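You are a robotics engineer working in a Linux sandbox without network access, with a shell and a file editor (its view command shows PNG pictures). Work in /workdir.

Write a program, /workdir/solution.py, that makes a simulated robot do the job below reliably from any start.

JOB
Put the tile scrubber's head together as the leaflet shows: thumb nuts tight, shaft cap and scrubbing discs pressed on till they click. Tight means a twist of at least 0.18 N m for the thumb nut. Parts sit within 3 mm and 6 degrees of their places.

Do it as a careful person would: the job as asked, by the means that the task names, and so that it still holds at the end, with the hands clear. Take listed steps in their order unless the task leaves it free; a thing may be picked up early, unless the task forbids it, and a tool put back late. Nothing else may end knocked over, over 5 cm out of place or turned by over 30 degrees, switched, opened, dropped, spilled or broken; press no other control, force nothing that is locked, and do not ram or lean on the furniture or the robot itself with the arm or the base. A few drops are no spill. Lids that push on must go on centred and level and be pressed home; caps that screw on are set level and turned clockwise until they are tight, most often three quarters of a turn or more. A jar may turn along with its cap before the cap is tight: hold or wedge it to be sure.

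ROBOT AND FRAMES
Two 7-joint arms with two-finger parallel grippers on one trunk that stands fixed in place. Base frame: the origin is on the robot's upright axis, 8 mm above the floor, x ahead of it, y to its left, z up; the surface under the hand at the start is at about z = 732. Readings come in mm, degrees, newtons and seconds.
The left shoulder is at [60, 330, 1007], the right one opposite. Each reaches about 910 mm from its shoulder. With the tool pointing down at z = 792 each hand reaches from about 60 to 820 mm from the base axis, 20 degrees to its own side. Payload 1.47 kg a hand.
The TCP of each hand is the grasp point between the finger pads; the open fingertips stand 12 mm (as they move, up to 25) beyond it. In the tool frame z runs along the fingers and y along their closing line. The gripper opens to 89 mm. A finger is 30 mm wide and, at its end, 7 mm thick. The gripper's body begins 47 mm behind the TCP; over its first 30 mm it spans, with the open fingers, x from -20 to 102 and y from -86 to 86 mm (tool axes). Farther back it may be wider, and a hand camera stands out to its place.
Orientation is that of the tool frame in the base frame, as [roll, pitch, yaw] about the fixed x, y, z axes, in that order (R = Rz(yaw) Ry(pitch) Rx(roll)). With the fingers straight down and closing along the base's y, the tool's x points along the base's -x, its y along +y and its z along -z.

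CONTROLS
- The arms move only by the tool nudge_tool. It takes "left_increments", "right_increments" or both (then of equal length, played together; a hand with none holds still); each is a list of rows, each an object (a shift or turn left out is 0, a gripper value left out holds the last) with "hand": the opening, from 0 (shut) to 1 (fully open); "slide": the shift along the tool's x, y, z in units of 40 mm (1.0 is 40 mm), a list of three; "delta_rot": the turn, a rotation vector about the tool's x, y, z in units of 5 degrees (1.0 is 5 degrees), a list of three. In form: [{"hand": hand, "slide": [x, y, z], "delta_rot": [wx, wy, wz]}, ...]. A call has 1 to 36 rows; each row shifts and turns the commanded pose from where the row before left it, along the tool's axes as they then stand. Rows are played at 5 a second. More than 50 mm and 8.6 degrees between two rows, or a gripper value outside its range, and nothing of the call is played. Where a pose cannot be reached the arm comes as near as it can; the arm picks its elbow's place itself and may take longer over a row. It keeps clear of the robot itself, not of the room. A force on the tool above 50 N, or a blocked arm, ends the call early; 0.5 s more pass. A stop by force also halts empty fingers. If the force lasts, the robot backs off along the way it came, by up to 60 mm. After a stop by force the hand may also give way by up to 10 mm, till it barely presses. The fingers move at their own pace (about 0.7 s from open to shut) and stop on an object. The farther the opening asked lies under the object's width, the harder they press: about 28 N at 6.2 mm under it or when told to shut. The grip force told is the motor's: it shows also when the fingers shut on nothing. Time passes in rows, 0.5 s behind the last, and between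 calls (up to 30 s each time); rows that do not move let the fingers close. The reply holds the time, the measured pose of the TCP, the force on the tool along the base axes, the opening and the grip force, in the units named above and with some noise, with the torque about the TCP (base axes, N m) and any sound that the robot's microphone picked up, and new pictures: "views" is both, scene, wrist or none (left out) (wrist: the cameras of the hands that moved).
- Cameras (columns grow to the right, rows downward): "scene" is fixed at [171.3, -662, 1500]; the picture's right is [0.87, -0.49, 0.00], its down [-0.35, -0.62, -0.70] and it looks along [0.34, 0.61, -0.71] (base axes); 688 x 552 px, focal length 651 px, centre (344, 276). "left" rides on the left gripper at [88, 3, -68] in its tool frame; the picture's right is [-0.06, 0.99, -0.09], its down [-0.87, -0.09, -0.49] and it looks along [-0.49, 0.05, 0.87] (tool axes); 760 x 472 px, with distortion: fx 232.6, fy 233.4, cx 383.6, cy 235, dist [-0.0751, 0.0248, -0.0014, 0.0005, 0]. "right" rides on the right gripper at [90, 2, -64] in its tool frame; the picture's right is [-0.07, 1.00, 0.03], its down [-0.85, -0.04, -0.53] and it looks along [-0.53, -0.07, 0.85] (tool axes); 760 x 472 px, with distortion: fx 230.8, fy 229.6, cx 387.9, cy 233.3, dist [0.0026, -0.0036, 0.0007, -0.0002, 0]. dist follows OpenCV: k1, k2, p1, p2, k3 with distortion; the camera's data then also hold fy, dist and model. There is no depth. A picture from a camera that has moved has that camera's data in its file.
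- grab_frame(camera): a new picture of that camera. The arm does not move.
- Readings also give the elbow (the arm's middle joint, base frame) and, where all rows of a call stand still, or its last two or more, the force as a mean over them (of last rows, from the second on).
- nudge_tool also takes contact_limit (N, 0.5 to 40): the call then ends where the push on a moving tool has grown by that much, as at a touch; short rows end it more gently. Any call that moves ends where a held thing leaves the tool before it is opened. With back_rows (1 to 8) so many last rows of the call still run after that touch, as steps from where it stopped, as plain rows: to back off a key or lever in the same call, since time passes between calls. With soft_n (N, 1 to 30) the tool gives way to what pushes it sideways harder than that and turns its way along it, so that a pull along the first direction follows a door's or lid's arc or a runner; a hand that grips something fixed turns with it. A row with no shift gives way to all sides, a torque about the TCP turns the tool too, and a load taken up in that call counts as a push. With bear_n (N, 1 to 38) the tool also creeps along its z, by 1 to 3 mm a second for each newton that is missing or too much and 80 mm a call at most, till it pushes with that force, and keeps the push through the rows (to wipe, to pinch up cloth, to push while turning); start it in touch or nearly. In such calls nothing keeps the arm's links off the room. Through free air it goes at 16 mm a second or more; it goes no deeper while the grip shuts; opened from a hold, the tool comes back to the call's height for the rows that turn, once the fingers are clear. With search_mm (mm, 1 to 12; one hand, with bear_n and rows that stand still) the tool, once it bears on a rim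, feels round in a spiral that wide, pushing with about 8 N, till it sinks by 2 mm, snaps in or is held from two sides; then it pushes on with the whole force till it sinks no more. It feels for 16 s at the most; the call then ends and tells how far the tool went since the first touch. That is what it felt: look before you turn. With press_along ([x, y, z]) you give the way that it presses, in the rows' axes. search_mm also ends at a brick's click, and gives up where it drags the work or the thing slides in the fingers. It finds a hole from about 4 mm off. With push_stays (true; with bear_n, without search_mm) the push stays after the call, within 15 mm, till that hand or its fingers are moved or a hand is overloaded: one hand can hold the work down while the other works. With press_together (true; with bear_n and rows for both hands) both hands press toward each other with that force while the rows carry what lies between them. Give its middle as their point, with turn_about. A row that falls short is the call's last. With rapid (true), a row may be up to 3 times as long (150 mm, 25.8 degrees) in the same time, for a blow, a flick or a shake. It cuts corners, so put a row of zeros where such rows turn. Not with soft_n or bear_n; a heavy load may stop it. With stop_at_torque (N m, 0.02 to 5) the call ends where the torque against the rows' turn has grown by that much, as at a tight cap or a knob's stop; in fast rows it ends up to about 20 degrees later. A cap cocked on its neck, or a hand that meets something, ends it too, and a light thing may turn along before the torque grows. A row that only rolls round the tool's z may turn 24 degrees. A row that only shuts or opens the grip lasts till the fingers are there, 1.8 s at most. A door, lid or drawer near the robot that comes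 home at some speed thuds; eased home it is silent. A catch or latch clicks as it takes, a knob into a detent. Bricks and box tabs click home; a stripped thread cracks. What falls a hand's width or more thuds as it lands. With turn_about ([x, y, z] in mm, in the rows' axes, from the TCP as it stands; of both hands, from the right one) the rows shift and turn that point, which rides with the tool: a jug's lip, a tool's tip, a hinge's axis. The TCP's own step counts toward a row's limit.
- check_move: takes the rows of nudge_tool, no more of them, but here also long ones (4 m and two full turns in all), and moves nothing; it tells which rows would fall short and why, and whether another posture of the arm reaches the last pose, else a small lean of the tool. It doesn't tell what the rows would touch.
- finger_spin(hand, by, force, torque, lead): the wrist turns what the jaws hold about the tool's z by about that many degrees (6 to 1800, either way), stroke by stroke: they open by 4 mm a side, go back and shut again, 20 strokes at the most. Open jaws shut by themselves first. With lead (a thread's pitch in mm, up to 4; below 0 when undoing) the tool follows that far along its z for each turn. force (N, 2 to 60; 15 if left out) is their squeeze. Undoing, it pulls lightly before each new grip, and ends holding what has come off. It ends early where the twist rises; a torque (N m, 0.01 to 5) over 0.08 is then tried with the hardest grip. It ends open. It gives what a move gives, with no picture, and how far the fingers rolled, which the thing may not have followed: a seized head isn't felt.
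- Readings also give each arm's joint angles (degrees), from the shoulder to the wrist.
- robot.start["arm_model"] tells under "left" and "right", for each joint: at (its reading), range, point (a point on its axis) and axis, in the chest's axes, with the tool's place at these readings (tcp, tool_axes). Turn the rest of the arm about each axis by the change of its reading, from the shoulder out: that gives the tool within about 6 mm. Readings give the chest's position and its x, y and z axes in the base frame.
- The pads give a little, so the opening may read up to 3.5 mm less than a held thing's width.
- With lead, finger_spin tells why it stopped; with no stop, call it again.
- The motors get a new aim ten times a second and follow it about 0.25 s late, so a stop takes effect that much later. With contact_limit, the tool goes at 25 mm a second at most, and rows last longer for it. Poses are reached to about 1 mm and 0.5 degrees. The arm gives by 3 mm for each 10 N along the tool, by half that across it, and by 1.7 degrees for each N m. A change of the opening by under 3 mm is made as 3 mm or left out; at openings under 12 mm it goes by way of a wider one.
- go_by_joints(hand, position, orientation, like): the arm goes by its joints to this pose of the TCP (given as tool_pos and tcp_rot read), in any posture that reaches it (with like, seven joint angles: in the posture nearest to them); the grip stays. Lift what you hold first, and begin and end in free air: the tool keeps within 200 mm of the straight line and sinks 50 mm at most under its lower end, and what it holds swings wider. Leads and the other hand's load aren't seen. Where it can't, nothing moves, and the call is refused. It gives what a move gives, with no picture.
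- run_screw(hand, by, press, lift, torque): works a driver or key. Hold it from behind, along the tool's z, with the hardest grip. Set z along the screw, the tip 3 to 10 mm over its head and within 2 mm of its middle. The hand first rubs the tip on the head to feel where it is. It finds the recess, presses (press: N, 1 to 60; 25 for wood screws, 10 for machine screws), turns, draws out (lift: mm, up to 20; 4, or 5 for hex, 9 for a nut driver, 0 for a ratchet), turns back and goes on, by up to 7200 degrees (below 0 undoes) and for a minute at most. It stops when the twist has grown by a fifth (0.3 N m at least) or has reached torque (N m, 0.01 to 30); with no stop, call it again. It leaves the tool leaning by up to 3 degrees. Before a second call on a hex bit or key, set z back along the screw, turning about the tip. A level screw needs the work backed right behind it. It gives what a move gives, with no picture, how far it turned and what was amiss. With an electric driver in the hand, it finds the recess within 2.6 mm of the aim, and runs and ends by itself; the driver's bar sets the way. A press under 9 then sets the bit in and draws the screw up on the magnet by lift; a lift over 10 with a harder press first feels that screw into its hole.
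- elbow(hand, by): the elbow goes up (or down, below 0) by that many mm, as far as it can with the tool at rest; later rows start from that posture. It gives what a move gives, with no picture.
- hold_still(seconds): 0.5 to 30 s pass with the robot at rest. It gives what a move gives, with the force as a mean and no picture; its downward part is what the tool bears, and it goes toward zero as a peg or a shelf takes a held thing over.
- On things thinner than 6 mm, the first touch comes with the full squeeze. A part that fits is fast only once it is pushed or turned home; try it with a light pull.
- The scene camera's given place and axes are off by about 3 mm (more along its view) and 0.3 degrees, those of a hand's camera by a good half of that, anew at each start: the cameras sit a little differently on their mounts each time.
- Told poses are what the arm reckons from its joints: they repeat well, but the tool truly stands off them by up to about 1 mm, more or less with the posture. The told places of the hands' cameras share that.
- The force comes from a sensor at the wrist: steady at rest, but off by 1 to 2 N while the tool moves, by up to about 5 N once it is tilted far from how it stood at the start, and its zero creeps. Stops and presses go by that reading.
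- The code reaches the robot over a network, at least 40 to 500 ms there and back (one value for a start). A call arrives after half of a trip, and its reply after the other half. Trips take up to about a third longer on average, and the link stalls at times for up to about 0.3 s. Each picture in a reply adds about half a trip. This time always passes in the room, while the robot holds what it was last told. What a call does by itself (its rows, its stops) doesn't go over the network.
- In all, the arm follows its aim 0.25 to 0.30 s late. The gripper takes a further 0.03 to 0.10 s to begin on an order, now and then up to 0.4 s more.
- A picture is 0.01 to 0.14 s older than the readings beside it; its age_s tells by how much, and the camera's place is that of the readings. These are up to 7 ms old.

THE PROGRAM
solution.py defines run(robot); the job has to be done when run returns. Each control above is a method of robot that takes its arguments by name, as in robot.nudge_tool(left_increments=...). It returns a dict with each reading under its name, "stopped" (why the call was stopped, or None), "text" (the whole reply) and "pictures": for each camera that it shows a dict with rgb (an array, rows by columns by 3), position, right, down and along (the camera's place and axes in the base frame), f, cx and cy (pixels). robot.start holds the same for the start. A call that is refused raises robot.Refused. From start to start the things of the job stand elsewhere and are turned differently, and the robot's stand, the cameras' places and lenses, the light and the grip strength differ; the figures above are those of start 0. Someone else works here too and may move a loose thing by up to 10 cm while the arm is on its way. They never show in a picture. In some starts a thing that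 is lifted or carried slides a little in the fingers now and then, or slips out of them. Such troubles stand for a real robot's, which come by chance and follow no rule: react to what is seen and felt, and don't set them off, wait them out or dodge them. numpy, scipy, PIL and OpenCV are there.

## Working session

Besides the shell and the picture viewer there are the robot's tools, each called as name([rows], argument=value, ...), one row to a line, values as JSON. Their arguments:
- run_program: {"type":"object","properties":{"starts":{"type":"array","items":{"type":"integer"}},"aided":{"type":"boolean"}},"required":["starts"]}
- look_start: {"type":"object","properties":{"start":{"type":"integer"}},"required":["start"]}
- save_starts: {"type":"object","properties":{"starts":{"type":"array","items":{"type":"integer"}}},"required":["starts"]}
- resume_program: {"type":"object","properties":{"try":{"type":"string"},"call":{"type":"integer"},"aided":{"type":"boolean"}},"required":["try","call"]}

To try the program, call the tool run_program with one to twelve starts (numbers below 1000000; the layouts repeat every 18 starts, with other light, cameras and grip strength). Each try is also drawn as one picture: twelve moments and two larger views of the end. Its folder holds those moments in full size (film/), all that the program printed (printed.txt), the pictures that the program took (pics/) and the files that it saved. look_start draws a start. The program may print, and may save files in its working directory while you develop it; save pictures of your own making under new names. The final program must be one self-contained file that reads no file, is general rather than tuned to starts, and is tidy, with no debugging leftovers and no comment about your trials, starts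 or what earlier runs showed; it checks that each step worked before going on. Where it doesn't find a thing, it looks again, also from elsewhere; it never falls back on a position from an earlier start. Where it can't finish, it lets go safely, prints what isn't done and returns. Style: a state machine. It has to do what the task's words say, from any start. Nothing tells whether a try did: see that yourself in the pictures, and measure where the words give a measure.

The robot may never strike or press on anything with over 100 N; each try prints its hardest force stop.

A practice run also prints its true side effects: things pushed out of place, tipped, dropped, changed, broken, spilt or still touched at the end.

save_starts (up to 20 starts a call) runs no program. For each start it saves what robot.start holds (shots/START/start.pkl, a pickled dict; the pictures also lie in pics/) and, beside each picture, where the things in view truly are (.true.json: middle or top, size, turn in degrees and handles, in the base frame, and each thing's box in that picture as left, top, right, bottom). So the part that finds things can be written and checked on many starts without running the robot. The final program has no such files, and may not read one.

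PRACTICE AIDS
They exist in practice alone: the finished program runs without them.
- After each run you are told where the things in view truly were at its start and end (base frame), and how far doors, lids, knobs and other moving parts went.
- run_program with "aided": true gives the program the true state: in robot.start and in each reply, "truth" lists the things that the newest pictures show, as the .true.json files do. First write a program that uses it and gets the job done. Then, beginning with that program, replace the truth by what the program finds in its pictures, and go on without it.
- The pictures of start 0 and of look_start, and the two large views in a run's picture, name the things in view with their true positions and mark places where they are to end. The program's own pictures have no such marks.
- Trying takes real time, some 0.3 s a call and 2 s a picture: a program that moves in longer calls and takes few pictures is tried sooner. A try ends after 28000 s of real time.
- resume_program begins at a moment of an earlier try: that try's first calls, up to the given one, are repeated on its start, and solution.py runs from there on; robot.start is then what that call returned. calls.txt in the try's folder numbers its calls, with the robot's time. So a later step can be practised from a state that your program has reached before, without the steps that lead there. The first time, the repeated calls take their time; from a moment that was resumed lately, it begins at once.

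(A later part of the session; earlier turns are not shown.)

run_program(starts=[100,101,102,103,104,105,106,107,108,109,110,111])

```text
start 100: the program ran to its end; ended at 1060 s after 452 calls; force stops 0; side effects: none; picture: runs/020_start100/film.png
truly, at the start (base frame, mm): brass pinion middle [484.0, -367.0, 770.0], turned 16.0 degrees; gear cover middle [671.0, -350.0, 771.0], turned -157.0 degrees; bronze bush middle [490.0, -95.0, 770.0], turned -152.0 degrees; nylon gear middle [483.0, -266.0, 776.0], turned 0.0 degrees; bronze bush middle [672.0, 206.0, 770.0], turned 42.0 degrees; nylon gear middle [613.0, 142.0, 776.0], turned -20.0 degrees; bronze bush middle [663.0, 316.0, 770.0], turned -97.0 degrees; nylon gear middle [478.0, -190.0, 776.0], turned -141.0 degrees; shaft cap middle [452.0, -81.0, 765.0], turned 6.0 degrees; thumb nut middle [462.0, 287.0, 767.0], turned 36.0 degrees; scrubbing disc middle [584.0, 249.0, 775.0], turned -175.0 degrees; thumb nut middle [420.0, 239.0, 767.0], turned 65.0 degrees; scrubbing disc middle [492.0, 86.0, 775.0], turned 54.0 degrees; thumb nut middle [439.0, 179.0, 767.0], turned -142.0 degrees; scrubbing disc middle [728.0, 144.0, 775.0], turned 122.0 degrees; scrubber housing middle [647.0, -49.0, 795.0], turned -84.0 degrees
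truly, at the end (base frame, mm): gear cover middle [620.0, -52.0, 825.0], turned -84.0 degrees; nylon gear middle [595.0, -18.0, 813.0], turned -40.0 degrees; thumb nut middle [647.0, 6.0, 825.0], turned 91.0 degrees; scrubbing disc middle [604.0, -91.0, 835.0], turned -128.0 degrees; thumb nut middle [557.0, -59.0, 825.0], turned 108.0 degrees; scrubbing disc middle [661.0, -48.0, 835.0], turned 54.0 degrees; thumb nut middle [658.0, -104.0, 825.0], turned -39.0 degrees; scrubbing disc middle [595.0, -18.0, 835.0], turned -158.0 degrees
approach: something has been moved

start 101: the program ran to its end; ended at 1298 s after 608 calls; force stops 0; side effects: none; picture: runs/020_start101/film.png
truly, at the start (base frame, mm): brass pinion middle [449.0, 58.0, 765.0], turned 163.0 degrees; gear cover middle [637.0, -292.0, 765.0], turned 26.0 degrees; bronze bush middle [562.0, 309.0, 765.0], turned -158.0 degrees; nylon gear middle [637.0, 80.0, 771.0], turned 164.0 degrees; bronze bush middle [472.0, 206.0, 765.0], turned -91.0 degrees; nylon gear middle [561.0, -404.0, 771.0], turned -111.0 degrees; bronze bush middle [765.0, 240.0, 765.0], turned 165.0 degrees; nylon gear middle [492.0, -132.0, 771.0], turned 48.0 degrees; shaft cap middle [532.0, -186.0, 760.0], turned -158.0 degrees; thumb nut middle [589.0, 123.0, 762.0], turned -31.0 degrees; scrubbing disc middle [461.0, -221.0, 769.0], turned -59.0 degrees; thumb nut middle [720.0, 68.0, 762.0], turned -68.0 degrees; scrubbing disc middle [680.0, 253.0, 769.0], turned -75.0 degrees; thumb nut middle [533.0, 239.0, 762.0], turned -103.0 degrees; scrubbing disc middle [754.0, 177.0, 769.0], turned -5.0 degrees; scrubber housing middle [647.0, -60.0, 789.0], turned -92.0 degrees
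truly, at the end (base frame, mm): gear cover middle [620.0, -59.0, 819.0], turned 29.0 degrees; nylon gear middle [600.0, -21.0, 808.0], turned 154.0 degrees; nylon gear middle [662.0, -60.0, 808.0], turned -73.0 degrees; nylon gear middle [598.0, -94.0, 808.0], turned 41.0 degrees; thumb nut middle [556.0, -56.0, 820.0], turned 6.0 degrees; scrubbing disc middle [461.0, -221.0, 769.0], turned -59.0 degrees; thumb nut middle [534.0, 119.0, 762.0], turned 44.0 degrees; scrubbing disc middle [675.0, 255.0, 769.0], turned -73.0 degrees; thumb nut middle [653.0, -4.0, 820.0], turned -49.0 degrees; scrubbing disc middle [754.0, 177.0, 769.0], turned -5.0 degrees
set_down: the left arm was stopped: stopped in row 6 (left hand): the held thing left the tool; the commanded pose is now the measured one
align: the right arm was stopped: stopped in row 11 (right hand): the held thing left the tool; the commanded pose is now the measured one
pick: the thumb nut has moved
approach: something has been moved
pick: the thumb nut has moved
pick: the thumb nut has moved
pick: the thumb nut has moved
pick: the thumb nut has moved
pick: the thumb nut has moved
pick: the thumb nut has moved
pick: the thumb nut has moved
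pick: the thumb nut has moved
pick: the thumb nut has moved
Not fitted: thumb nut, scrubbing disc, scrubbing disc, scrubbing disc

start 102: the program ran to its end; ended at 1135 s after 457 calls; force stops 0; side effects: none; picture: runs/020_start102/film.png
truly, at the start (base frame, mm): brass pinion middle [604.0, 138.0, 766.0], turned 41.0 degrees; gear cover middle [512.0, -318.0, 766.0], turned 145.0 degrees; bronze bush middle [373.0, 47.0, 766.0], turned -105.0 degrees; nylon gear middle [509.0, 81.0, 772.0], turned 42.0 degrees; bronze bush middle [346.0, 97.0, 766.0], turned -163.0 degrees; nylon gear middle [613.0, 229.0, 772.0], turned 80.0 degrees; bronze bush middle [455.0, 242.0, 766.0], turned 25.0 degrees; nylon gear middle [340.0, -286.0, 772.0], turned -36.0 degrees; shaft cap middle [354.0, -166.0, 761.0], turned -20.0 degrees; thumb nut middle [333.0, 267.0, 754.0], turned -156.0 degrees; scrubbing disc middle [363.0, -434.0, 770.0], turned -82.0 degrees; thumb nut middle [328.0, -24.0, 763.0], turned -2.0 degrees; scrubbing disc middle [329.0, -100.0, 770.0], turned -51.0 degrees; thumb nut middle [509.0, 266.0, 763.0], turned 35.0 degrees; scrubbing disc middle [517.0, 150.0, 770.0], turned 115.0 degrees; scrubber housing middle [519.0, -92.0, 790.0], turned -94.0 degrees
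truly, at the end (base frame, mm): gear cover middle [492.0, -89.0, 820.0], turned 146.0 degrees; nylon gear middle [473.0, -51.0, 809.0], turned 38.0 degrees; thumb nut middle [427.0, -86.0, 821.0], turned -44.0 degrees; scrubbing disc middle [533.0, -93.0, 830.0], turned -52.0 degrees; thumb nut middle [519.0, -147.0, 821.0], turned 101.0 degrees; scrubbing disc middle [468.0, -125.0, 830.0], turned 10.0 degrees; thumb nut middle [527.0, -37.0, 821.0], turned 54.0 degrees; scrubbing disc middle [473.0, -51.0, 830.0], turned 64.0 degrees; scrubber housing middle [518.0, -92.0, 790.0], turned -94.0 degrees; tile scrubber board middle [478.0, -89.0, 765.0], turned -94.0 degrees

start 103: the program ran to its end; ended at 1376 s after 548 calls; force stops 0; side effects: none; picture: runs/020_start103/film.png
truly, at the start (base frame, mm): brass pinion middle [442.0, 375.0, 754.0], turned 152.0 degrees; gear cover middle [647.0, -156.0, 754.0], turned 106.0 degrees; bronze bush middle [575.0, 394.0, 754.0], turned 73.0 degrees; nylon gear middle [584.0, 298.0, 760.0], turned 146.0 degrees; bronze bush middle [661.0, 400.0, 754.0], turned 50.0 degrees; nylon gear middle [528.0, 247.0, 760.0], turned -62.0 degrees; bronze bush middle [728.0, 264.0, 754.0], turned 118.0 degrees; nylon gear middle [700.0, 464.0, 760.0], turned 154.0 degrees; shaft cap middle [635.0, 470.0, 749.0], turned 87.0 degrees; thumb nut middle [593.0, 473.0, 751.0], turned -129.0 degrees; scrubbing disc middle [430.0, -1.0, 754.0], turned -39.0 degrees; thumb nut middle [505.0, 421.0, 751.0], turned 166.0 degrees; scrubbing disc middle [439.0, 110.0, 758.0], turned -48.0 degrees; thumb nut middle [415.0, 233.0, 741.0], turned 72.0 degrees; scrubbing disc middle [484.0, -257.0, 758.0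], turned -72.0 degrees; scrubber housing middle [638.0, 107.0, 778.0], turned -86.0 degrees
truly, at the end (base frame, mm): gear cover middle [611.0, 104.0, 808.0], turned 154.0 degrees; nylon gear middle [653.0, 108.0, 797.0], turned 128.0 degrees; thumb nut middle [547.0, 100.0, 809.0], turned -66.0 degrees; scrubbing disc middle [653.0, 108.0, 818.0], turned -39.0 degrees; thumb nut middle [639.0, 162.0, 809.0], turned -131.0 degrees; scrubbing disc middle [587.0, 140.0, 818.0], turned -88.0 degrees; thumb nut middle [647.0, 52.0, 809.0], turned 21.0 degrees; scrubbing disc middle [592.0, 66.0, 818.0], turned -33.0 degrees

start 104: the program ran to its end; ended at 1377 s after 590 calls; force stops 0; side effects: none; picture: runs/020_start104/film.png
truly, at the start (base frame, mm): brass pinion middle [303.0, 62.0, 771.0], turned -178.0 degrees; gear cover middle [450.0, -168.0, 772.0], turned 161.0 degrees; bronze bush middle [475.0, 287.0, 771.0], turned -73.0 degrees; nylon gear middle [265.0, -260.0, 777.0], turned -156.0 degrees; bronze bush middle [353.0, 475.0, 757.0], turned -26.0 degrees; nylon gear middle [473.0, 430.0, 777.0], turned -57.0 degrees; bronze bush middle [424.0, 184.0, 771.0], turned -95.0 degrees; nylon gear middle [601.0, 321.0, 773.0], turned 13.0 degrees; shaft cap middle [358.0, -108.0, 766.0], turned -18.0 degrees; thumb nut middle [278.0, 431.0, 768.0], turned 157.0 degrees; scrubbing disc middle [290.0, -8.0, 776.0], turned -67.0 degrees; thumb nut middle [370.0, 242.0, 768.0], turned 114.0 degrees; scrubbing disc middle [265.0, -125.0, 776.0], turned 98.0 degrees; thumb nut middle [386.0, 437.0, 768.0], turned -27.0 degrees; scrubbing disc middle [301.0, 262.0, 776.0], turned -145.0 degrees; scrubber housing middle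 [460.0, 58.0, 796.0], turned -91.0 degrees
truly, at the end (base frame, mm): gear cover middle [435.0, 60.0, 826.0], turned 148.0 degrees; nylon gear middle [414.0, 96.0, 814.0], turned -113.0 degrees; thumb nut middle [466.0, 3.0, 826.0], turned -158.0 degrees; scrubbing disc middle [477.0, 59.0, 836.0], turned 49.0 degrees; thumb nut middle [371.0, 61.0, 826.0], turned 155.0 degrees; scrubbing disc middle [413.0, 24.0, 836.0], turned 128.0 degrees; thumb nut middle [469.0, 114.0, 826.0], turned 28.0 degrees; scrubbing disc middle [414.0, 96.0, 836.0], turned 145.0 degrees; scrubber housing middle [462.0, 59.0, 796.0], turned -91.0 degrees
pick: the pinion has moved
approach: something has been moved
align: the left arm was stopped: stopped in row 14 (left hand): the held thing left the tool; the commanded pose is now the measured one
set_down: the left arm was stopped: stopped in row 5 (left hand): the held thing left the tool; the commanded pose is now the measured one
pick: the cover has moved

start 105: the program ran to its end; ended at 1332 s after 549 calls; force stops 3, the hardest at 50 N; side effects: none; picture: runs/020_start105/film.png
truly, at the start (base frame, mm): brass pinion middle [315.0, -24.0, 771.0], turned 65.0 degrees; gear cover middle [514.0, -320.0, 772.0], turned -11.0 degrees; bronze bush middle [385.0, 288.0, 771.0], turned 87.0 degrees; nylon gear middle [454.0, 135.0, 777.0], turned 20.0 degrees; bronze bush middle [306.0, 257.0, 771.0], turned 77.0 degrees; nylon gear middle [349.0, -137.0, 777.0], turned -172.0 degrees; bronze bush middle [581.0, 298.0, 771.0], turned -93.0 degrees; nylon gear middle [483.0, 330.0, 777.0], turned -56.0 degrees; shaft cap middle [574.0, 99.0, 766.0], turned -105.0 degrees; thumb nut middle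 [286.0, 38.0, 760.0], turned -130.0 degrees; scrubbing disc middle [333.0, -307.0, 776.0], turned 8.0 degrees; thumb nut middle [472.0, 189.0, 768.0], turned -128.0 degrees; scrubbing disc middle [562.0, 183.0, 776.0], turned 82.0 degrees; thumb nut middle [314.0, 115.0, 768.0], turned -58.0 degrees; scrubbing disc middle [299.0, -392.0, 776.0], turned -32.0 degrees; scrubber housing middle [495.0, -37.0, 796.0], turned -92.0 degrees
truly, at the end (base frame, mm): gear cover middle [467.0, -36.0, 826.0], turned -93.0 degrees; nylon gear middle [444.0, -71.0, 814.0], turned -166.0 degrees; nylon gear middle [447.0, 3.0, 814.0], turned -93.0 degrees; thumb nut middle [496.0, -92.0, 826.0], turned -95.0 degrees; scrubbing disc middle [509.0, -38.0, 836.0], turned 18.0 degrees; thumb nut middle [502.0, 18.0, 826.0], turned -88.0 degrees; scrubbing disc middle [447.0, 3.0, 836.0], turned 42.0 degrees; thumb nut middle [403.0, -32.0, 826.0], turned -21.0 degrees; scrubbing disc middle [444.0, -71.0, 836.0], turned 88.0 degrees
truly, parts that move: teal card box right side turns from 90 (shut) to 0 (open) degrees: 0 at the start, 0 to 0 on the way, 0 at the end; teal card box right lid wing turns from 90 (shut) to 0 (open) degrees: 0 at the start, 0 to 0 on the way, 0 at the end
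insert: the gear does not go on

start 106: the program ran to its end; ended at 1572 s after 591 calls; force stops 0; side effects: none; picture: runs/020_start106/film.png
truly, at the start (base frame, mm): brass pinion middle [467.0, 129.0, 759.0], turned -43.0 degrees; gear cover middle [590.0, -395.0, 760.0], turned 44.0 degrees; bronze bush middle [413.0, 61.0, 752.0], turned 84.0 degrees; nylon gear middle [458.0, -394.0, 765.0], turned 168.0 degrees; bronze bush middle [471.0, 28.0, 759.0], turned -179.0 degrees; nylon gear middle [701.0, 1.0, 765.0], turned 147.0 degrees; bronze bush middle [504.0, 7.0, 759.0], turned 45.0 degrees; nylon gear middle [599.0, 171.0, 765.0], turned 126.0 degrees; shaft cap middle [408.0, -27.0, 742.0], turned -150.0 degrees; thumb nut middle [433.0, -227.0, 756.0], turned -138.0 degrees; scrubbing disc middle [456.0, -280.0, 764.0], turned 62.0 degrees; thumb nut middle [718.0, 124.0, 756.0], turned -108.0 degrees; scrubbing disc middle [593.0, -37.0, 764.0], turned -156.0 degrees; thumb nut middle [502.0, 203.0, 756.0], turned -83.0 degrees; scrubbing disc middle [348.0, -542.0, 760.0], turned -92.0 degrees; scrubber housing middle [603.0, -187.0, 784.0], turned -96.0 degrees
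truly, at the end (base frame, mm): gear cover middle [577.0, -186.0, 814.0], turned 25.0 degrees; nylon gear middle [553.0, -220.0, 802.0], turned -166.0 degrees; nylon gear middle [618.0, -190.0, 802.0], turned -179.0 degrees; nylon gear middle [560.0, -148.0, 802.0], turned 110.0 degrees; thumb nut middle [604.0, -244.0, 814.0], turned -134.0 degrees; scrubbing disc middle [560.0, -148.0, 824.0], turned 102.0 degrees; thumb nut middle [513.0, -180.0, 814.0], turned -115.0 degrees; scrubbing disc middle [618.0, -190.0, 824.0], turned -173.0 degrees; thumb nut middle [614.0, -134.0, 814.0], turned 22.0 degrees; scrubbing disc middle [553.0, -220.0, 824.0], turned 5.0 degrees; scrubber housing middle [603.0, -189.0, 784.0], turned -95.0 degrees; tile scrubber board middle [561.0, -182.0, 759.0], turned -96.0 degrees
truly, parts that move: teal card box right front ear turns from 90 (shut) to 0 (open) degrees: -0 at the start, -0 to -0 on the way, -0 at the end; teal card box right side turns from 90 (shut) to 0 (open) degrees: 0 at the start, 0 to 0 on the way, 0 at the end
approach: something has been moved

start 107: the program ran to its end; ended at 1286 s after 495 calls; force stops 0; side effects: none; picture: runs/020_start107/film.png
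truly, at the start (base frame, mm): brass pinion middle [607.0, 41.0, 762.0], turned 27.0 degrees; gear cover middle [527.0, -409.0, 762.0], turned -47.0 degrees; bronze bush middle [478.0, 54.0, 762.0], turned 174.0 degrees; nylon gear middle [486.0, -5.0, 768.0], turned 103.0 degrees; bronze bush middle [489.0, 138.0, 762.0], turned -177.0 degrees; nylon gear middle [309.0, -383.0, 768.0], turned -145.0 degrees; bronze bush middle [343.0, 88.0, 762.0], turned 55.0 degrees; nylon gear middle [380.0, 211.0, 768.0], turned 26.0 degrees; shaft cap middle [313.0, -104.0, 757.0], turned 154.0 degrees; thumb nut middle [289.0, 169.0, 751.0], turned -150.0 degrees; scrubbing disc middle [318.0, -157.0, 766.0], turned 126.0 degrees; thumb nut middle [338.0, 37.0, 759.0], turned -118.0 degrees; scrubbing disc middle [519.0, 234.0, 766.0], turned 91.0 degrees; thumb nut middle [441.0, 268.0, 751.0], turned 3.0 degrees; scrubbing disc middle [296.0, -521.0, 766.0], turned -47.0 degrees; scrubber housing middle [491.0, -137.0, 786.0], turned -92.0 degrees
truly, at the end (base frame, mm): gear cover middle [464.0, -136.0, 816.0], turned 28.0 degrees; nylon gear middle [444.0, -99.0, 805.0], turned -12.0 degrees; thumb nut middle [400.0, -134.0, 817.0], turned 113.0 degrees; scrubbing disc middle [505.0, -138.0, 826.0], turned 116.0 degrees; thumb nut middle [494.0, -193.0, 817.0], turned -14.0 degrees; scrubbing disc middle [444.0, -99.0, 826.0], turned 51.0 degrees; thumb nut middle [498.0, -82.0, 817.0], turned -124.0 degrees; scrubbing disc middle [441.0, -172.0, 826.0], turned 23.0 degrees; scrubber housing middle [491.0, -138.0, 786.0], turned -92.0 degrees; tile scrubber board middle [450.0, -136.0, 761.0], turned -92.0 degrees
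truly, parts that move: teal card box right front ear turns from 90 (shut) to 0 (open) degrees: -0 at the start, -0 to -0 on the way, -0 at the end; teal card box right side turns from 90 (shut) to 0 (open) degrees: 0 at the start, 0 to 0 on the way, 0 at the end

start 108: the program ran to its end; ended at 1136 s after 473 calls; force stops 0; side effects: none; picture: runs/020_start108/film.png
truly, at the start (base frame, mm): brass pinion middle [395.0, 279.0, 755.0], turned 0.0 degrees; gear cover middle [579.0, -208.0, 756.0], turned 81.0 degrees; bronze bush middle [438.0, 324.0, 755.0], turned 176.0 degrees; nylon gear middle [457.0, -240.0, 761.0], turned 87.0 degrees; bronze bush middle [640.0, 296.0, 755.0], turned 140.0 degrees; nylon gear middle [623.0, 213.0, 761.0], turned -133.0 degrees; bronze bush middle [478.0, 348.0, 755.0], turned 34.0 degrees; nylon gear middle [385.0, -131.0, 761.0], turned -179.0 degrees; shaft cap middle [401.0, -197.0, 750.0], turned -70.0 degrees; thumb nut middle [406.0, 201.0, 752.0], turned 73.0 degrees; scrubbing disc middle [562.0, 326.0, 760.0], turned -84.0 degrees; thumb nut middle [522.0, 233.0, 752.0], turned -156.0 degrees; scrubbing disc middle [392.0, -33.0, 760.0], turned -101.0 degrees; thumb nut middle [586.0, 145.0, 752.0], turned 126.0 degrees; scrubbing disc middle [459.0, -390.0, 760.0], turned -154.0 degrees; scrubber housing middle [563.0, -4.0, 780.0], turned -85.0 degrees
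truly, at the end (base frame, mm): gear cover middle [536.0, -5.0, 810.0], turned 156.0 degrees; nylon gear middle [577.0, -2.0, 798.0], turned 114.0 degrees; nylon gear middle [511.0, 30.0, 798.0], turned -159.0 degrees; thumb nut middle [472.0, -11.0, 810.0], turned 117.0 degrees; scrubbing disc middle [511.0, 30.0, 820.0], turned -164.0 degrees; thumb nut middle [562.0, 53.0, 810.0], turned -102.0 degrees; scrubbing disc middle [518.0, -43.0, 820.0], turned -60.0 degrees; thumb nut middle [573.0, -58.0, 810.0], turned 159.0 degrees; scrubbing disc middle [577.0, -2.0, 820.0], turned -164.0 degrees
align: the right arm was stopped: stopped in row 7 (right hand): the held thing left the tool; the commanded pose is now the measured one
pick: the scrubbing disc has moved
approach: something has been moved

start 109: the program ran to its end; ended at 1159 s after 510 calls; force stops 0; side effects: none; picture: runs/020_start109/film.png
truly, at the start (base frame, mm): brass pinion middle [343.0, 329.0, 768.0], turned -149.0 degrees; gear cover middle [585.0, -322.0, 769.0], turned -56.0 degrees; bronze bush middle [564.0, -133.0, 768.0], turned 29.0 degrees; nylon gear middle [463.0, 250.0, 774.0], turned -151.0 degrees; bronze bush middle [368.0, 164.0, 768.0], turned -134.0 degrees; nylon gear middle [310.0, 73.0, 771.0], turned 165.0 degrees; bronze bush middle [482.0, 184.0, 768.0], turned -49.0 degrees; nylon gear middle [403.0, -270.0, 774.0], turned 85.0 degrees; shaft cap middle [551.0, 270.0, 763.0], turned 169.0 degrees; thumb nut middle [568.0, 299.0, 765.0], turned 115.0 degrees; scrubbing disc middle [476.0, 332.0, 773.0], turned 64.0 degrees; thumb nut middle [495.0, 128.0, 765.0], turned 120.0 degrees; scrubbing disc middle [355.0, -80.0, 773.0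], turned 31.0 degrees; thumb nut middle [365.0, 211.0, 765.0], turned 0.0 degrees; scrubbing disc middle [362.0, -169.0, 773.0], turned -34.0 degrees; scrubber housing middle [531.0, -30.0, 793.0], turned -86.0 degrees
truly, at the end (base frame, mm): gear cover middle [505.0, -32.0, 823.0], turned 34.0 degrees; nylon gear middle [480.0, 3.0, 811.0], turned 48.0 degrees; nylon gear middle [486.0, -70.0, 811.0], turned 114.0 degrees; thumb nut middle [440.0, -37.0, 823.0], turned 114.0 degrees; scrubbing disc middle [480.0, 3.0, 833.0], turned -56.0 degrees; thumb nut middle [540.0, -85.0, 823.0], turned 133.0 degrees; scrubbing disc middle [486.0, -70.0, 833.0], turned 37.0 degrees; thumb nut middle [532.0, 25.0, 823.0], turned 55.0 degrees; scrubbing disc middle [546.0, -29.0, 833.0], turned -84.0 degrees
pick: the scrubbing disc has moved
approach: something has been moved

start 110: the program ran to its end; ended at 1125 s after 454 calls; force stops 0; side effects: none; picture: runs/020_start110/film.png
truly, at the start (base frame, mm): brass pinion middle [394.0, 35.0, 760.0], turned -55.0 degrees; gear cover middle [645.0, -114.0, 760.0], turned 61.0 degrees; bronze bush middle [436.0, 379.0, 760.0], turned -65.0 degrees; nylon gear middle [399.0, -25.0, 766.0], turned -179.0 degrees; bronze bush middle [479.0, 415.0, 760.0], turned 105.0 degrees; nylon gear middle [416.0, -141.0, 766.0], turned -25.0 degrees; bronze bush middle [397.0, 421.0, 760.0], turned 36.0 degrees; nylon gear middle [411.0, 106.0, 766.0], turned -55.0 degrees; shaft cap middle [394.0, 201.0, 755.0], turned 62.0 degrees; thumb nut middle [441.0, 443.0, 757.0], turned 135.0 degrees; scrubbing disc middle [554.0, 312.0, 764.0], turned -179.0 degrees; thumb nut middle [594.0, 457.0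, 757.0], turned -132.0 degrees; scrubbing disc middle [628.0, 398.0, 764.0], turned -152.0 degrees; thumb nut middle [418.0, 320.0, 757.0], turned 6.0 degrees; scrubbing disc middle [667.0, 248.0, 764.0], turned -163.0 degrees; scrubber housing middle [589.0, 74.0, 784.0], turned -87.0 degrees
truly, at the end (base frame, mm): gear cover middle [562.0, 73.0, 814.0], turned 33.0 degrees; nylon gear middle [604.0, 75.0, 803.0], turned -42.0 degrees; thumb nut middle [592.0, 129.0, 815.0], turned -161.0 degrees; scrubbing disc middle [544.0, 35.0, 824.0], turned -139.0 degrees; thumb nut middle [597.0, 18.0, 815.0], turned -169.0 degrees; scrubbing disc middle [539.0, 108.0, 824.0], turned 157.0 degrees; thumb nut middle [499.0, 69.0, 815.0], turned 60.0 degrees; scrubbing disc middle [604.0, 75.0, 824.0], turned 137.0 degrees
align: the left arm was stopped: stopped in row 1 (left hand): the held thing left the tool; the commanded pose is now the measured one

start 111: the program ran to its end; ended at 871 s after 453 calls; force stops 0; side effects: none; picture: runs/020_start111/film.png
truly, at the start (base frame, mm): brass pinion middle [501.0, 370.0, 768.0], turned 1.0 degrees; gear cover middle [701.0, -267.0, 769.0], turned 63.0 degrees; bronze bush middle [465.0, 308.0, 768.0], turned -31.0 degrees; nylon gear middle [507.0, -400.0, 774.0], turned -57.0 degrees; bronze bush middle [686.0, 146.0, 768.0], turned 7.0 degrees; nylon gear middle [542.0, -236.0, 774.0], turned -6.0 degrees; bronze bush middle [656.0, 244.0, 768.0], turned -113.0 degrees; nylon gear middle [636.0, 334.0, 774.0], turned -154.0 degrees; shaft cap middle [698.0, -115.0, 763.0], turned -34.0 degrees; thumb nut middle [721.0, 261.0, 765.0], turned 172.0 degrees; scrubbing disc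 middle [478.0, -82.0, 773.0], turned 151.0 degrees; thumb nut middle [450.0, 139.0, 765.0], turned 165.0 degrees; scrubbing disc middle [458.0, 10.0, 773.0], turned 84.0 degrees; thumb nut middle [424.0, 351.0, 765.0], turned 125.0 degrees; scrubbing disc middle [582.0, 177.0, 773.0], turned 14.0 degrees; scrubber housing middle [644.0, -2.0, 793.0], turned -84.0 degrees
truly, at the end (base frame, mm): brass pinion middle [618.0, -4.0, 805.0], turned -39.0 degrees; gear cover middle [676.0, -248.0, 769.0], turned 62.0 degrees; bronze bush middle [593.0, 30.0, 802.0], turned -70.0 degrees; nylon gear middle [507.0, -400.0, 774.0], turned -57.0 degrees; bronze bush middle [600.0, -43.0, 802.0], turned -12.0 degrees; nylon gear middle [542.0, -236.0, 774.0], turned -6.0 degrees; bronze bush middle [660.0, 0.0, 802.0], turned -123.0 degrees; nylon gear middle [636.0, 334.0, 774.0], turned -154.0 degrees; shaft cap middle [618.0, -5.0, 823.0], turned -24.0 degrees; thumb nut middle [721.0, 261.0, 765.0], turned 172.0 degrees; scrubbing disc middle [478.0, -82.0, 773.0], turned 151.0 degrees; thumb nut middle [451.0, 139.0, 765.0], turned 165.0 degrees; scrubbing disc middle [458.0, 10.0, 773.0], turned 84.0 degrees; thumb nut middle [424.0, 351.0, 765.0], turned 125.0 degrees; scrubbing disc middle [582.0, 177.0, 773.0], turned 14.0 degrees
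verify: the bush is not seen at its place
survey: no bush is in sight
survey: no bush is in sight
survey: no bush is in sight
survey: no bush is in sight
Not fitted: bush, gear, gear, gear, cover, thumb nut, thumb nut, thumb nut, scrubbing disc, scrubbing disc, scrubbing disc
```

```bash
cd /workdir && cat dev/lib.py dev/lg; grep -n "^#" runs/020_start111/log.txt | grep -v STATE | cut -c1-200 | head -90
```

```text
import sys,pickle,glob,json,time,os;sys.path.insert(0,'/workdir/dev')
for f in sorted(glob.glob('/workdir/src/*.py')): exec(compile(open(f).read(),f,'exec'))
import viz
np.set_printoptions(precision=2,suppress=True,linewidth=200)
def ld(f):
    d=pickle.load(open(f,'rb'))
    if 'png' in d: d['pic']['rgb']=cv2.imdecode(d['png'],1)
    return d
def lv(f,mount=None):
    d=ld(f);h=d['cam'];l=d['last']
    if h=='scene': return View(d['pic'])
    if mount is None: mount=d.get('meta',{}).get(h,np.zeros(6))
    v=View(d['pic'],mount,Pose(l[h+'_tool_pos'],Rotation.from_euler('xyz',l[h+'_tcp_rot'],degrees=True).as_matrix()),l[h+'_grip_width'])
    v.truth=d.get('truth');v.meta=d.get('meta');v.cam=h;v.file=f;return v
KINDS={k.name.split()[-1]:k for k in LEAFLET_ORDER};SHAPES={n:k.shape for n,k in KINDS.items()}
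def truth(s):
    th={}
    for c in ['scene','right','left']:
        for t in json.load(open(f'/workdir/shots/{s%18}/pics/000_{c}.true.json'))['things']: th[(t['name'],tuple(t['centre']))]=dict(t,kind=t['name'].split()[-1])
    return list(th.values())
def true_housing(s):
    h=[t for t in truth(s) if t['kind']=='housing'][0]
    return standing(at_height(np.array(h['centre'])-26.5*toward(h['yaw']+90),h['foot_top_z'][0]),h['yaw']+90)
def show(v,c,half,things=(),n=250,gain=1.3):
    c=np.array(c,float);uv=v.project(c);sc=n/(2*half*v.focal[0]/max(v.pose.local(c)[2],1))
    M=np.array([[sc,0,n/2-uv[0]*sc],[0,sc,n/2-uv[1]*sc]]);im=cv2.warpAffine(np.clip(v.rgb*float(gain),0,255).astype(np.uint8),M,(n,n),flags=cv2.INTER_CUBIC)
    for sh,P in things:
        for u in (v.outline(sh,P)[1]-uv)*sc+n/2:
            x,y=u.round().astype(int)
            if 0<=x<n-1 and 0<=y<n-1: im[y:y+2,x:x+2]=(0,255,0)
    return im
def data010(s):
    cal=pickle.load(open('/workdir/dev/cal010.pkl','rb'))
    A=[]
    for f in sorted(glob.glob(f'/workdir/runs/010_start{s}/v*.pkl')):
        v=lv(f);v.remount(cal[s,v.cam][0]);A.append(v)
    return A,Pose(*cal[s,'right'][1:])
S010=(1,5,6,8,9,12,13,14,15,16,17,26)
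exec(open('/workdir/dev/spy.py').read())
def views_of(run,tag=None):
    out=[]
    for f in sorted(glob.glob(f'/workdir/runs/{run}/v*.pkl')):
        if tag is None or pickle.load(open(f,'rb'))['meta'].get('tag')==tag: out.append(f)
    return out
def held_part(v):
    st=v.meta['st'];return Part(LEAFLET_ORDER[st['part'][0]],v.tool@Pose(*st['held']))
def fake_job(run,n):
    f=sorted(glob.glob(f'runs/{run}/s{n:04d}_*.pkl'))[-1];st=pickle.load(open(f,'rb'))
    class R: start=pickle.load(open('shots/0/start.pkl','rb'));Refused=KeyError
    j=Job(R);restore(j,st);a=j.arm;a.pose=a.aim;a.joints[6]=a.side*a.wrist_angle(a.aim);a.opening=j.grasp.width
    return j
def job_of(v):
    class R: start=START0;Refused=KeyError
    j=Job(R);restore(j,v.meta['st']);j.arm.pose=v.tool;return j
START0=pickle.load(open('/workdir/shots/0/start.pkl','rb'))
#!/bin/bash
# lg run from to [width]
awk -v a=$2 -v b=$3 '{ if ($1+0>0) n=$1+0; if (n>=a && n<=b && $2!="pic" && $2!="check") print }' /workdir/runs/$1/log.txt | sed -e 's/ |J.*//' -e 's/nudge_ //' -e "s/,\?'stops so far': '[^']*'//" -e 's/{}//' -e 's/the force on the tool changed by as much[^}]*}/touch}/' -e "s/{'stopped': .stopped in/{/" -e 's/ (\(left\|right\) hand)//' -e 's/contact_limit/cl/' -e 's/R\[-\?1[78][09]\.[0-9],-\?0\.[0-9],/R[/' | cut -c1-${4:-260}
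12:# calib right [617.19  -3.9  756.9 ] 5.67 0.65 [ 1.62  2.7   2.09 -0.06  0.25 -0.05]
23:# calib left [617.02  -5.25 756.96] 5.43 0.67 [ 1.11 -1.1  -0.48 -0.22  0.14  0.15]
45:# FOUND 15 + 0 missing [] odd []
47:# PART pinion [-80.85 383.82  11.  ] 0.0 to [0. 0. 0.]
49:# grasp costs [1.38 1.38 1.38]
53:# grasp left (np.float64(0.773760035530633), array([0., 0., 0.])) 0.0 16 32 [ 0.   0.  27.2]
59:# close 0.73 [0.35 0.54 0.  ]
60:# two views [-0.03 -0.07  0.  ] free [-0.13 -0.07 -0.14]
63:# held [ 0.11 -0.04 38.84]
68:# inhand pinion 0.76 [-0.4  0.5  0. ] -0.58 free 0.76 [-3.74  0.38  2.01] [ 0.05 -3.64 -0.01]
69:# housing 0.66 [0.13 0.04 0.  ] -0.01
76:# miss [-0.29 -0.08  0.7   0.02 -0.14 -0.  ]
80:# height 36.7 [-0.09  0.12]
87:# housing 0.63 [-0.05  0.08  0.  ] 0.01
88:# SEATED pinion 0.56 -0.76 0
91:# PART shaft cap [  69.54 -116.55    5.94] 0.0 to [0. 0. 0.]
93:# grasp costs [2.27 2.27 2.27]
97:# grasp right (np.float64(0.0), array([0., 0., 0.])) 0.0 16 32 [ 0.   0.  20.7]
103:# close 0.56 [ 0.09 -0.37  0.  ]
104:# two views [0.01 0.2  0.  ] free [-0.76  0.2  -1.08]
107:# held [ 0.71  0.03 26.71]
112:# inhand shaft cap 0.76 [ 0.21  0.48 -0.  ] 0.0 free 0.78 [-0.8   0.67  1.06] [-0.8  -0.12 -0.  ]
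113:# housing 0.75 [0.21 0.85 0.  ] 0.3
121:# miss [ 0.29  0.12 -0.1  -0.31  0.05 -0.  ]
125:# height 60.3 [-0.21  0.32]
134:# pressed snap 20 2.1 0.7
138:# PART bush [-121.28  325.26   11.  ] 0.0 to [-21.    36.37   0.  ]
140:# grasp costs [1.34 1.34 1.34]
144:# grasp left (np.float64(0.0), array([0., 0., 0.])) 0.0 14 30 [ 0.   0.  21.7]
150:# close 0.78 [ 0.78 -0.36  0.  ]
151:# two views [-0.11  0.11  0.  ] free [-0.66  0.19 -0.84]
154:# held [ 0.12 -0.   32.74]
159:# inhand bush 0.64 [-0.23 -0.15 -0.  ] 0.0 free 0.64 [-1.53 -0.3   1.5 ] [ 0.26  0.86 -0.  ]
160:# housing 0.69 [-0.08 -0.43  0.  ] -0.23
163:# miss [-0.2   0.03  0.2  -0.01  0.14 -0.1 ]
167:# height 33.9 [-0.3   0.23]
174:# housing 0.7 [-0.15 -0.36  0.  ] -0.01
175:# SEATED bush 0.62 -0.05 0
178:# PART bush [ 81.97 142.3   10.94] 0.0 to [-21.   -36.37   0.  ]
180:# grasp costs [1.58 1.58 1.58]
184:# grasp left (np.float64(0.0), array([0., 0., 0.])) 0.0 14 30 [ 0.   0.  21.7]
190:# close 0.76 [0.57 0.7  0.  ]
191:# two views [0.05 0.22 0.  ] free [0.24 0.19 0.3 ]
194:# held [-0.4   0.04 32.95]
199:# inhand bush 0.72 [ 0.65  0.04 -0.  ] 0.0 free 0.76 [-0.92 -0.13  1.52] [ 0.35 -0.24  0.  ]
200:# housing 0.6 [ 0.33 -0.05  0.  ] -0.11
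203:# miss [ 0.06 -0.16  0.3  -0.03 -0.09 -0.  ]
207:# height 34.2 [-0.24  0.24]
214:# housing 0.63 [-0.11  0.19  0.  ] 0.04
215:# SEATED bush 0.49 0.18 0
218:# PART bush [ 61.26 243.14  10.94] 0.0 to [42.  0.  0.]
220:# grasp costs [1.53 1.53 1.53]
224:# grasp left (np.float64(0.0), array([0., 0., 0.])) 0.0 14 30 [ 0.   0.  21.7]
230:# close 0.78 [0.18 0.45 0.  ]
231:# two views [ 0.   -0.06  0.  ] free [ 0.   -0.06  0.01]
234:# held [ 0.15 -0.   32.54]
239:# inhand bush 0.75 [ 0.04 -0.11  0.  ] 0.0 free 0.74 [-1.11 -0.28  1.16] [ 0.62  0.   -0.  ]
240:# housing 0.66 [ 0.36 -0.11  0.  ] -0.03
248:# miss [-1.01 -0.2  -0.2  -0.1   0.02 -0.  ]
252:# height 33.9 [-0.41 -0.2 ]
259:# housing 0.62 [-0.23  0.02  0.  ] 0.05
260:# SEATED bush 0.56 -3.04 0
261:# TROUBLE the bush is not seen at its place
275:# hunted 103 (0.65, 0, array([-21., -35.,  45.])) (0.64, 1, array([-21.,  37.,  45.])) (0.64, 1, array([-21.,  37.,  45.])) (0.63, 1, array([-22., -35.,  45.]))
276:# FOUND 10 + 4 missing ['bush'] odd []
298:# audit bush 4 0.61
299:# audit bush 4 0.51
350:# hunted 103 (0.63, 1, array([-21.,  38.,  46.])) (0.63, 1, array([-21., -36.,  45.])) (0.63, 1, array([-21., -36.,  45.])) (0.62, 1, array([-21.,  38.,  46.]))
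351:# FOUND 10 + 4 missing ['bush'] odd []
352:# TROUBLE no bush is in sight
377:# audit bush 4 0.59
378:# audit bush 4 0.52
429:# hunted 103 (0.66, 1, array([-21., -35.,  45.])) (0.65, 2, array([-21.,  37.,  46.])) (0.65, 1, array([42.,  2., 45.])) (0.65, 2, array([-21.,  37.,  46.]))
430:# FOUND 10 + 4 missing ['bush'] odd []
431:# TROUBLE no bush is in sight
456:# audit bush 4 0.59
457:# audit bush 4 0.54
508:# hunted 101 (0.7, 0, array([-21., -36.,  46.])) (0.69, 1, array([-21., -35.,  46.])) (0.69, 0, array([-21., -35.,  45.])) (0.59, 0, array([-21.,  37.,  46.]))
509:# FOUND 10 + 4 missing ['bush'] odd []
510:# TROUBLE no bush is in sight
535:# audit bush 3 0.52
536:# audit bush 4 0.47
587:# hunted 102 (0.65, 0, array([-21.,  37.,  46.])) (0.65, 1, array([-21.,  37.,  46.])) (0.65, 0, array([-21.,  37.,  46.])) (0.64, 1, array([-21.,  37.,  46.]))
588:# FOUND 10 + 4 missing ['bush'] odd []
589:# TROUBLE no bush is in sight
```

```bash
cd /workdir && grep -n "^#" runs/020_start101/log.txt | grep -v STATE | cut -c1-170 | awk -F: 'BEGIN{p=0} /PART thumb/{p++} p>=3' | head -80
```

```text
614:# PART thumb nut [ 94.79 129.77   8.02] 0.0 to [ 32.   -55.43   0.  ]
616:# grasp costs []
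617:# grasp costs [3.5 3.5 3.5]
619:# grasp left (np.float64(45.00000000000001), array([0., 0., 0.])) 0.0 25 41 [ 0.   0.  21.7]
626:# close 0.49 [1.18 0.28 0.  ]
627:# two views [-0.1   0.13  0.  ] free [-0.04  0.2   0.13]
630:# held [-0.01 -0.01 29.47]
633:# set down costs [9.15 9.15 9.15]
648:# hunted 0
650:# PART thumb nut [-89.31 175.04   8.  ] 0.0 to [ 32.   -55.43   0.  ]
652:# grasp costs [1.58 1.58 1.58]
656:# grasp right (np.float64(0.0), array([0., 0., 0.])) 0.0 25 41 [ 0.   0.  21.7]
662:# close 0.63 [ 0.23 -0.5   0.  ]
663:# two views [-0.    0.03  0.  ] free [-0.77  0.08 -1.12]
666:# held [ 0.63 -0.01 29.85]
670:# TROUBLE the right arm was stopped: stopped in row 11 (right hand): the held thing left the tool; the commanded pose is now the measured one
685:# hunted 9 (0.15, 0, array([-227.,  -25.,   -4.])) (0.15, 0, array([-227.,  -25.,   -4.])) (0.1, 0, array([-227.,   32.,   -4.])) (0.1, 0, array([-246.,  -25.,   -4.]
686:# FOUND 4 + 11 missing [] odd [('thumb nut', 178, 0.63)]
688:# PART thumb nut [-42.84 115.3    8.35] 178.39 to [ 32.   -55.43   0.  ]
700:# inspected [-43.12 115.65   8.34] 2.53 0.59
702:# grasp costs [1.58 1.58 2.05]
706:# grasp right (np.float64(90.01436062147594), array([0., 0., 0.])) 0.0 25 41 [ 0.   0.  21.7]
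712:# close 0.09 [1.24 0.26 0.  ]
713:# TROUBLE the thumb nut has moved
717:# PART thumb nut [-43.12 115.3    8.  ] 0.0 to [ 32.   -55.43   0.  ]
719:# grasp costs [6.37 6.37 6.51]
723:# grasp right (np.float64(135.01436062147593), array([0., 0., 0.])) 0.0 25 41 [ 0.   0.  21.7]
726:# gone thumb nut [-43.12 115.3    8.  ] 0.06
727:# TROUBLE something has been moved
740:# hunted 0
741:# FOUND 4 + 11 missing [] odd []
764:# audit thumb nut 2 0.49
765:# audit thumb nut 3 0.59
766:# FOUND 4 + 11 missing [] odd []
768:# PART thumb nut [ 18.5  151.39   8.56] 4.2 to [ 32.   -55.43   0.  ]
770:# grasp costs []
771:# grasp costs [1.56 1.56 1.56]
775:# grasp left (np.float64(30.004203177068504), array([0., 0., 0.])) 0.0 25 41 [ 0.   0.  21.7]
781:# close 0.36 [2.88 3.4  0.  ]
782:# two views [-0.38  0.    0.  ] free [-3.24 -2.13 -4.38]
785:# held [-0.22  0.01 29.27]
788:# set down costs [8.9 8.9 8.9]
804:# hunted 9 (0.19, 0, array([-223.,  253.,   -4.])) (0.12, 0, array([-232.,  265.,   -4.])) (0.1, 0, array([-232.,  211.,   -4.])) (0.07, 0, array([-229.,  163.,   -4.
806:# PART thumb nut [-93.13 174.5    8.31] 2.31 to [ 32.   -55.43   0.  ]
808:# grasp costs [1.58 1.58 1.58]
812:# grasp right (np.float64(-0.05285320886858018), array([0., 0., 0.])) 0.0 25 41 [ 0.   0.  21.7]
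818:# close 0.14 [-3.76  0.6   0.  ]
819:# TROUBLE the thumb nut has moved
823:# PART thumb nut [-93.2  174.19   8.  ] 0.0 to [ 32.   -55.43   0.  ]
825:# grasp costs [1.58 1.58 1.58]
829:# grasp right (np.float64(44.94714679113142), array([0., 0., 0.])) 0.0 25 41 [ 0.   0.  21.7]
835:# close 0.28 [4.27 2.3  0.  ]
836:# TROUBLE the thumb nut has moved
840:# PART thumb nut [-93.2  174.19   8.  ] 0.0 to [ 32.   -55.43   0.  ]
842:# grasp costs [1.58 1.58 1.58]
846:# grasp right (np.float64(89.94714679113142), array([0., 0., 0.])) 0.0 25 41 [ 0.   0.  21.7]
852:# close 0.28 [0.78 1.11 0.  ]
853:# TROUBLE the thumb nut has moved
878:# audit thumb nut 2 0.5
879:# audit thumb nut 3 0.59
880:# FOUND 4 + 11 missing [] odd [('thumb nut', 178, 0.64)]
882:# PART thumb nut [-93.1  174.59   8.33] 178.44 to [ 32.   -55.43   0.  ]
894:# inspected [-92.96 174.36   8.35] 2.56 0.58
896:# grasp costs [1.58 1.58 2.58]
900:# grasp right (np.float64(135.00616307048227), array([0., 0., 0.])) 0.0 25 41 [ 0.   0.  21.7]
906:# close 0.23 [-1.96  4.31  0.  ]
907:# TROUBLE the thumb nut has moved
911:# PART thumb nut [-92.93 174.01   8.  ] 0.0 to [ 32.   -55.43   0.  ]
913:# grasp costs [6.58 6.58 6.58]
917:# grasp right (np.float64(0.006163070482294484), array([0., 0., 0.])) 0.0 25 41 [ 0.   0.  21.7]
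923:# close 0.23 [ 4.1  -0.74  0.  ]
924:# TROUBLE the thumb nut has moved
928:# PART thumb nut [-92.93 174.01   8.  ] 0.0 to [ 32.   -55.43   0.  ]
930:# grasp costs [6.58 6.58 6.58]
934:# grasp right (np.float64(45.00616307048231), array([0., 0., 0.])) 0.0 25 41 [ 0.   0.  21.7]
940:# close 0.29 [3.73 2.55 0.  ]
941:# TROUBLE the thumb nut has moved
945:# PART thumb nut [-92.93 174.01   8.  ] 0.0 to [ 32.   -55.43   0.  ]
947:# grasp costs [6.58 6.58 6.58]
951:# grasp right (np.float64(90.00616307048227), array([0., 0., 0.])) 0.0 25 41 [ 0.   0.  21.7]
```

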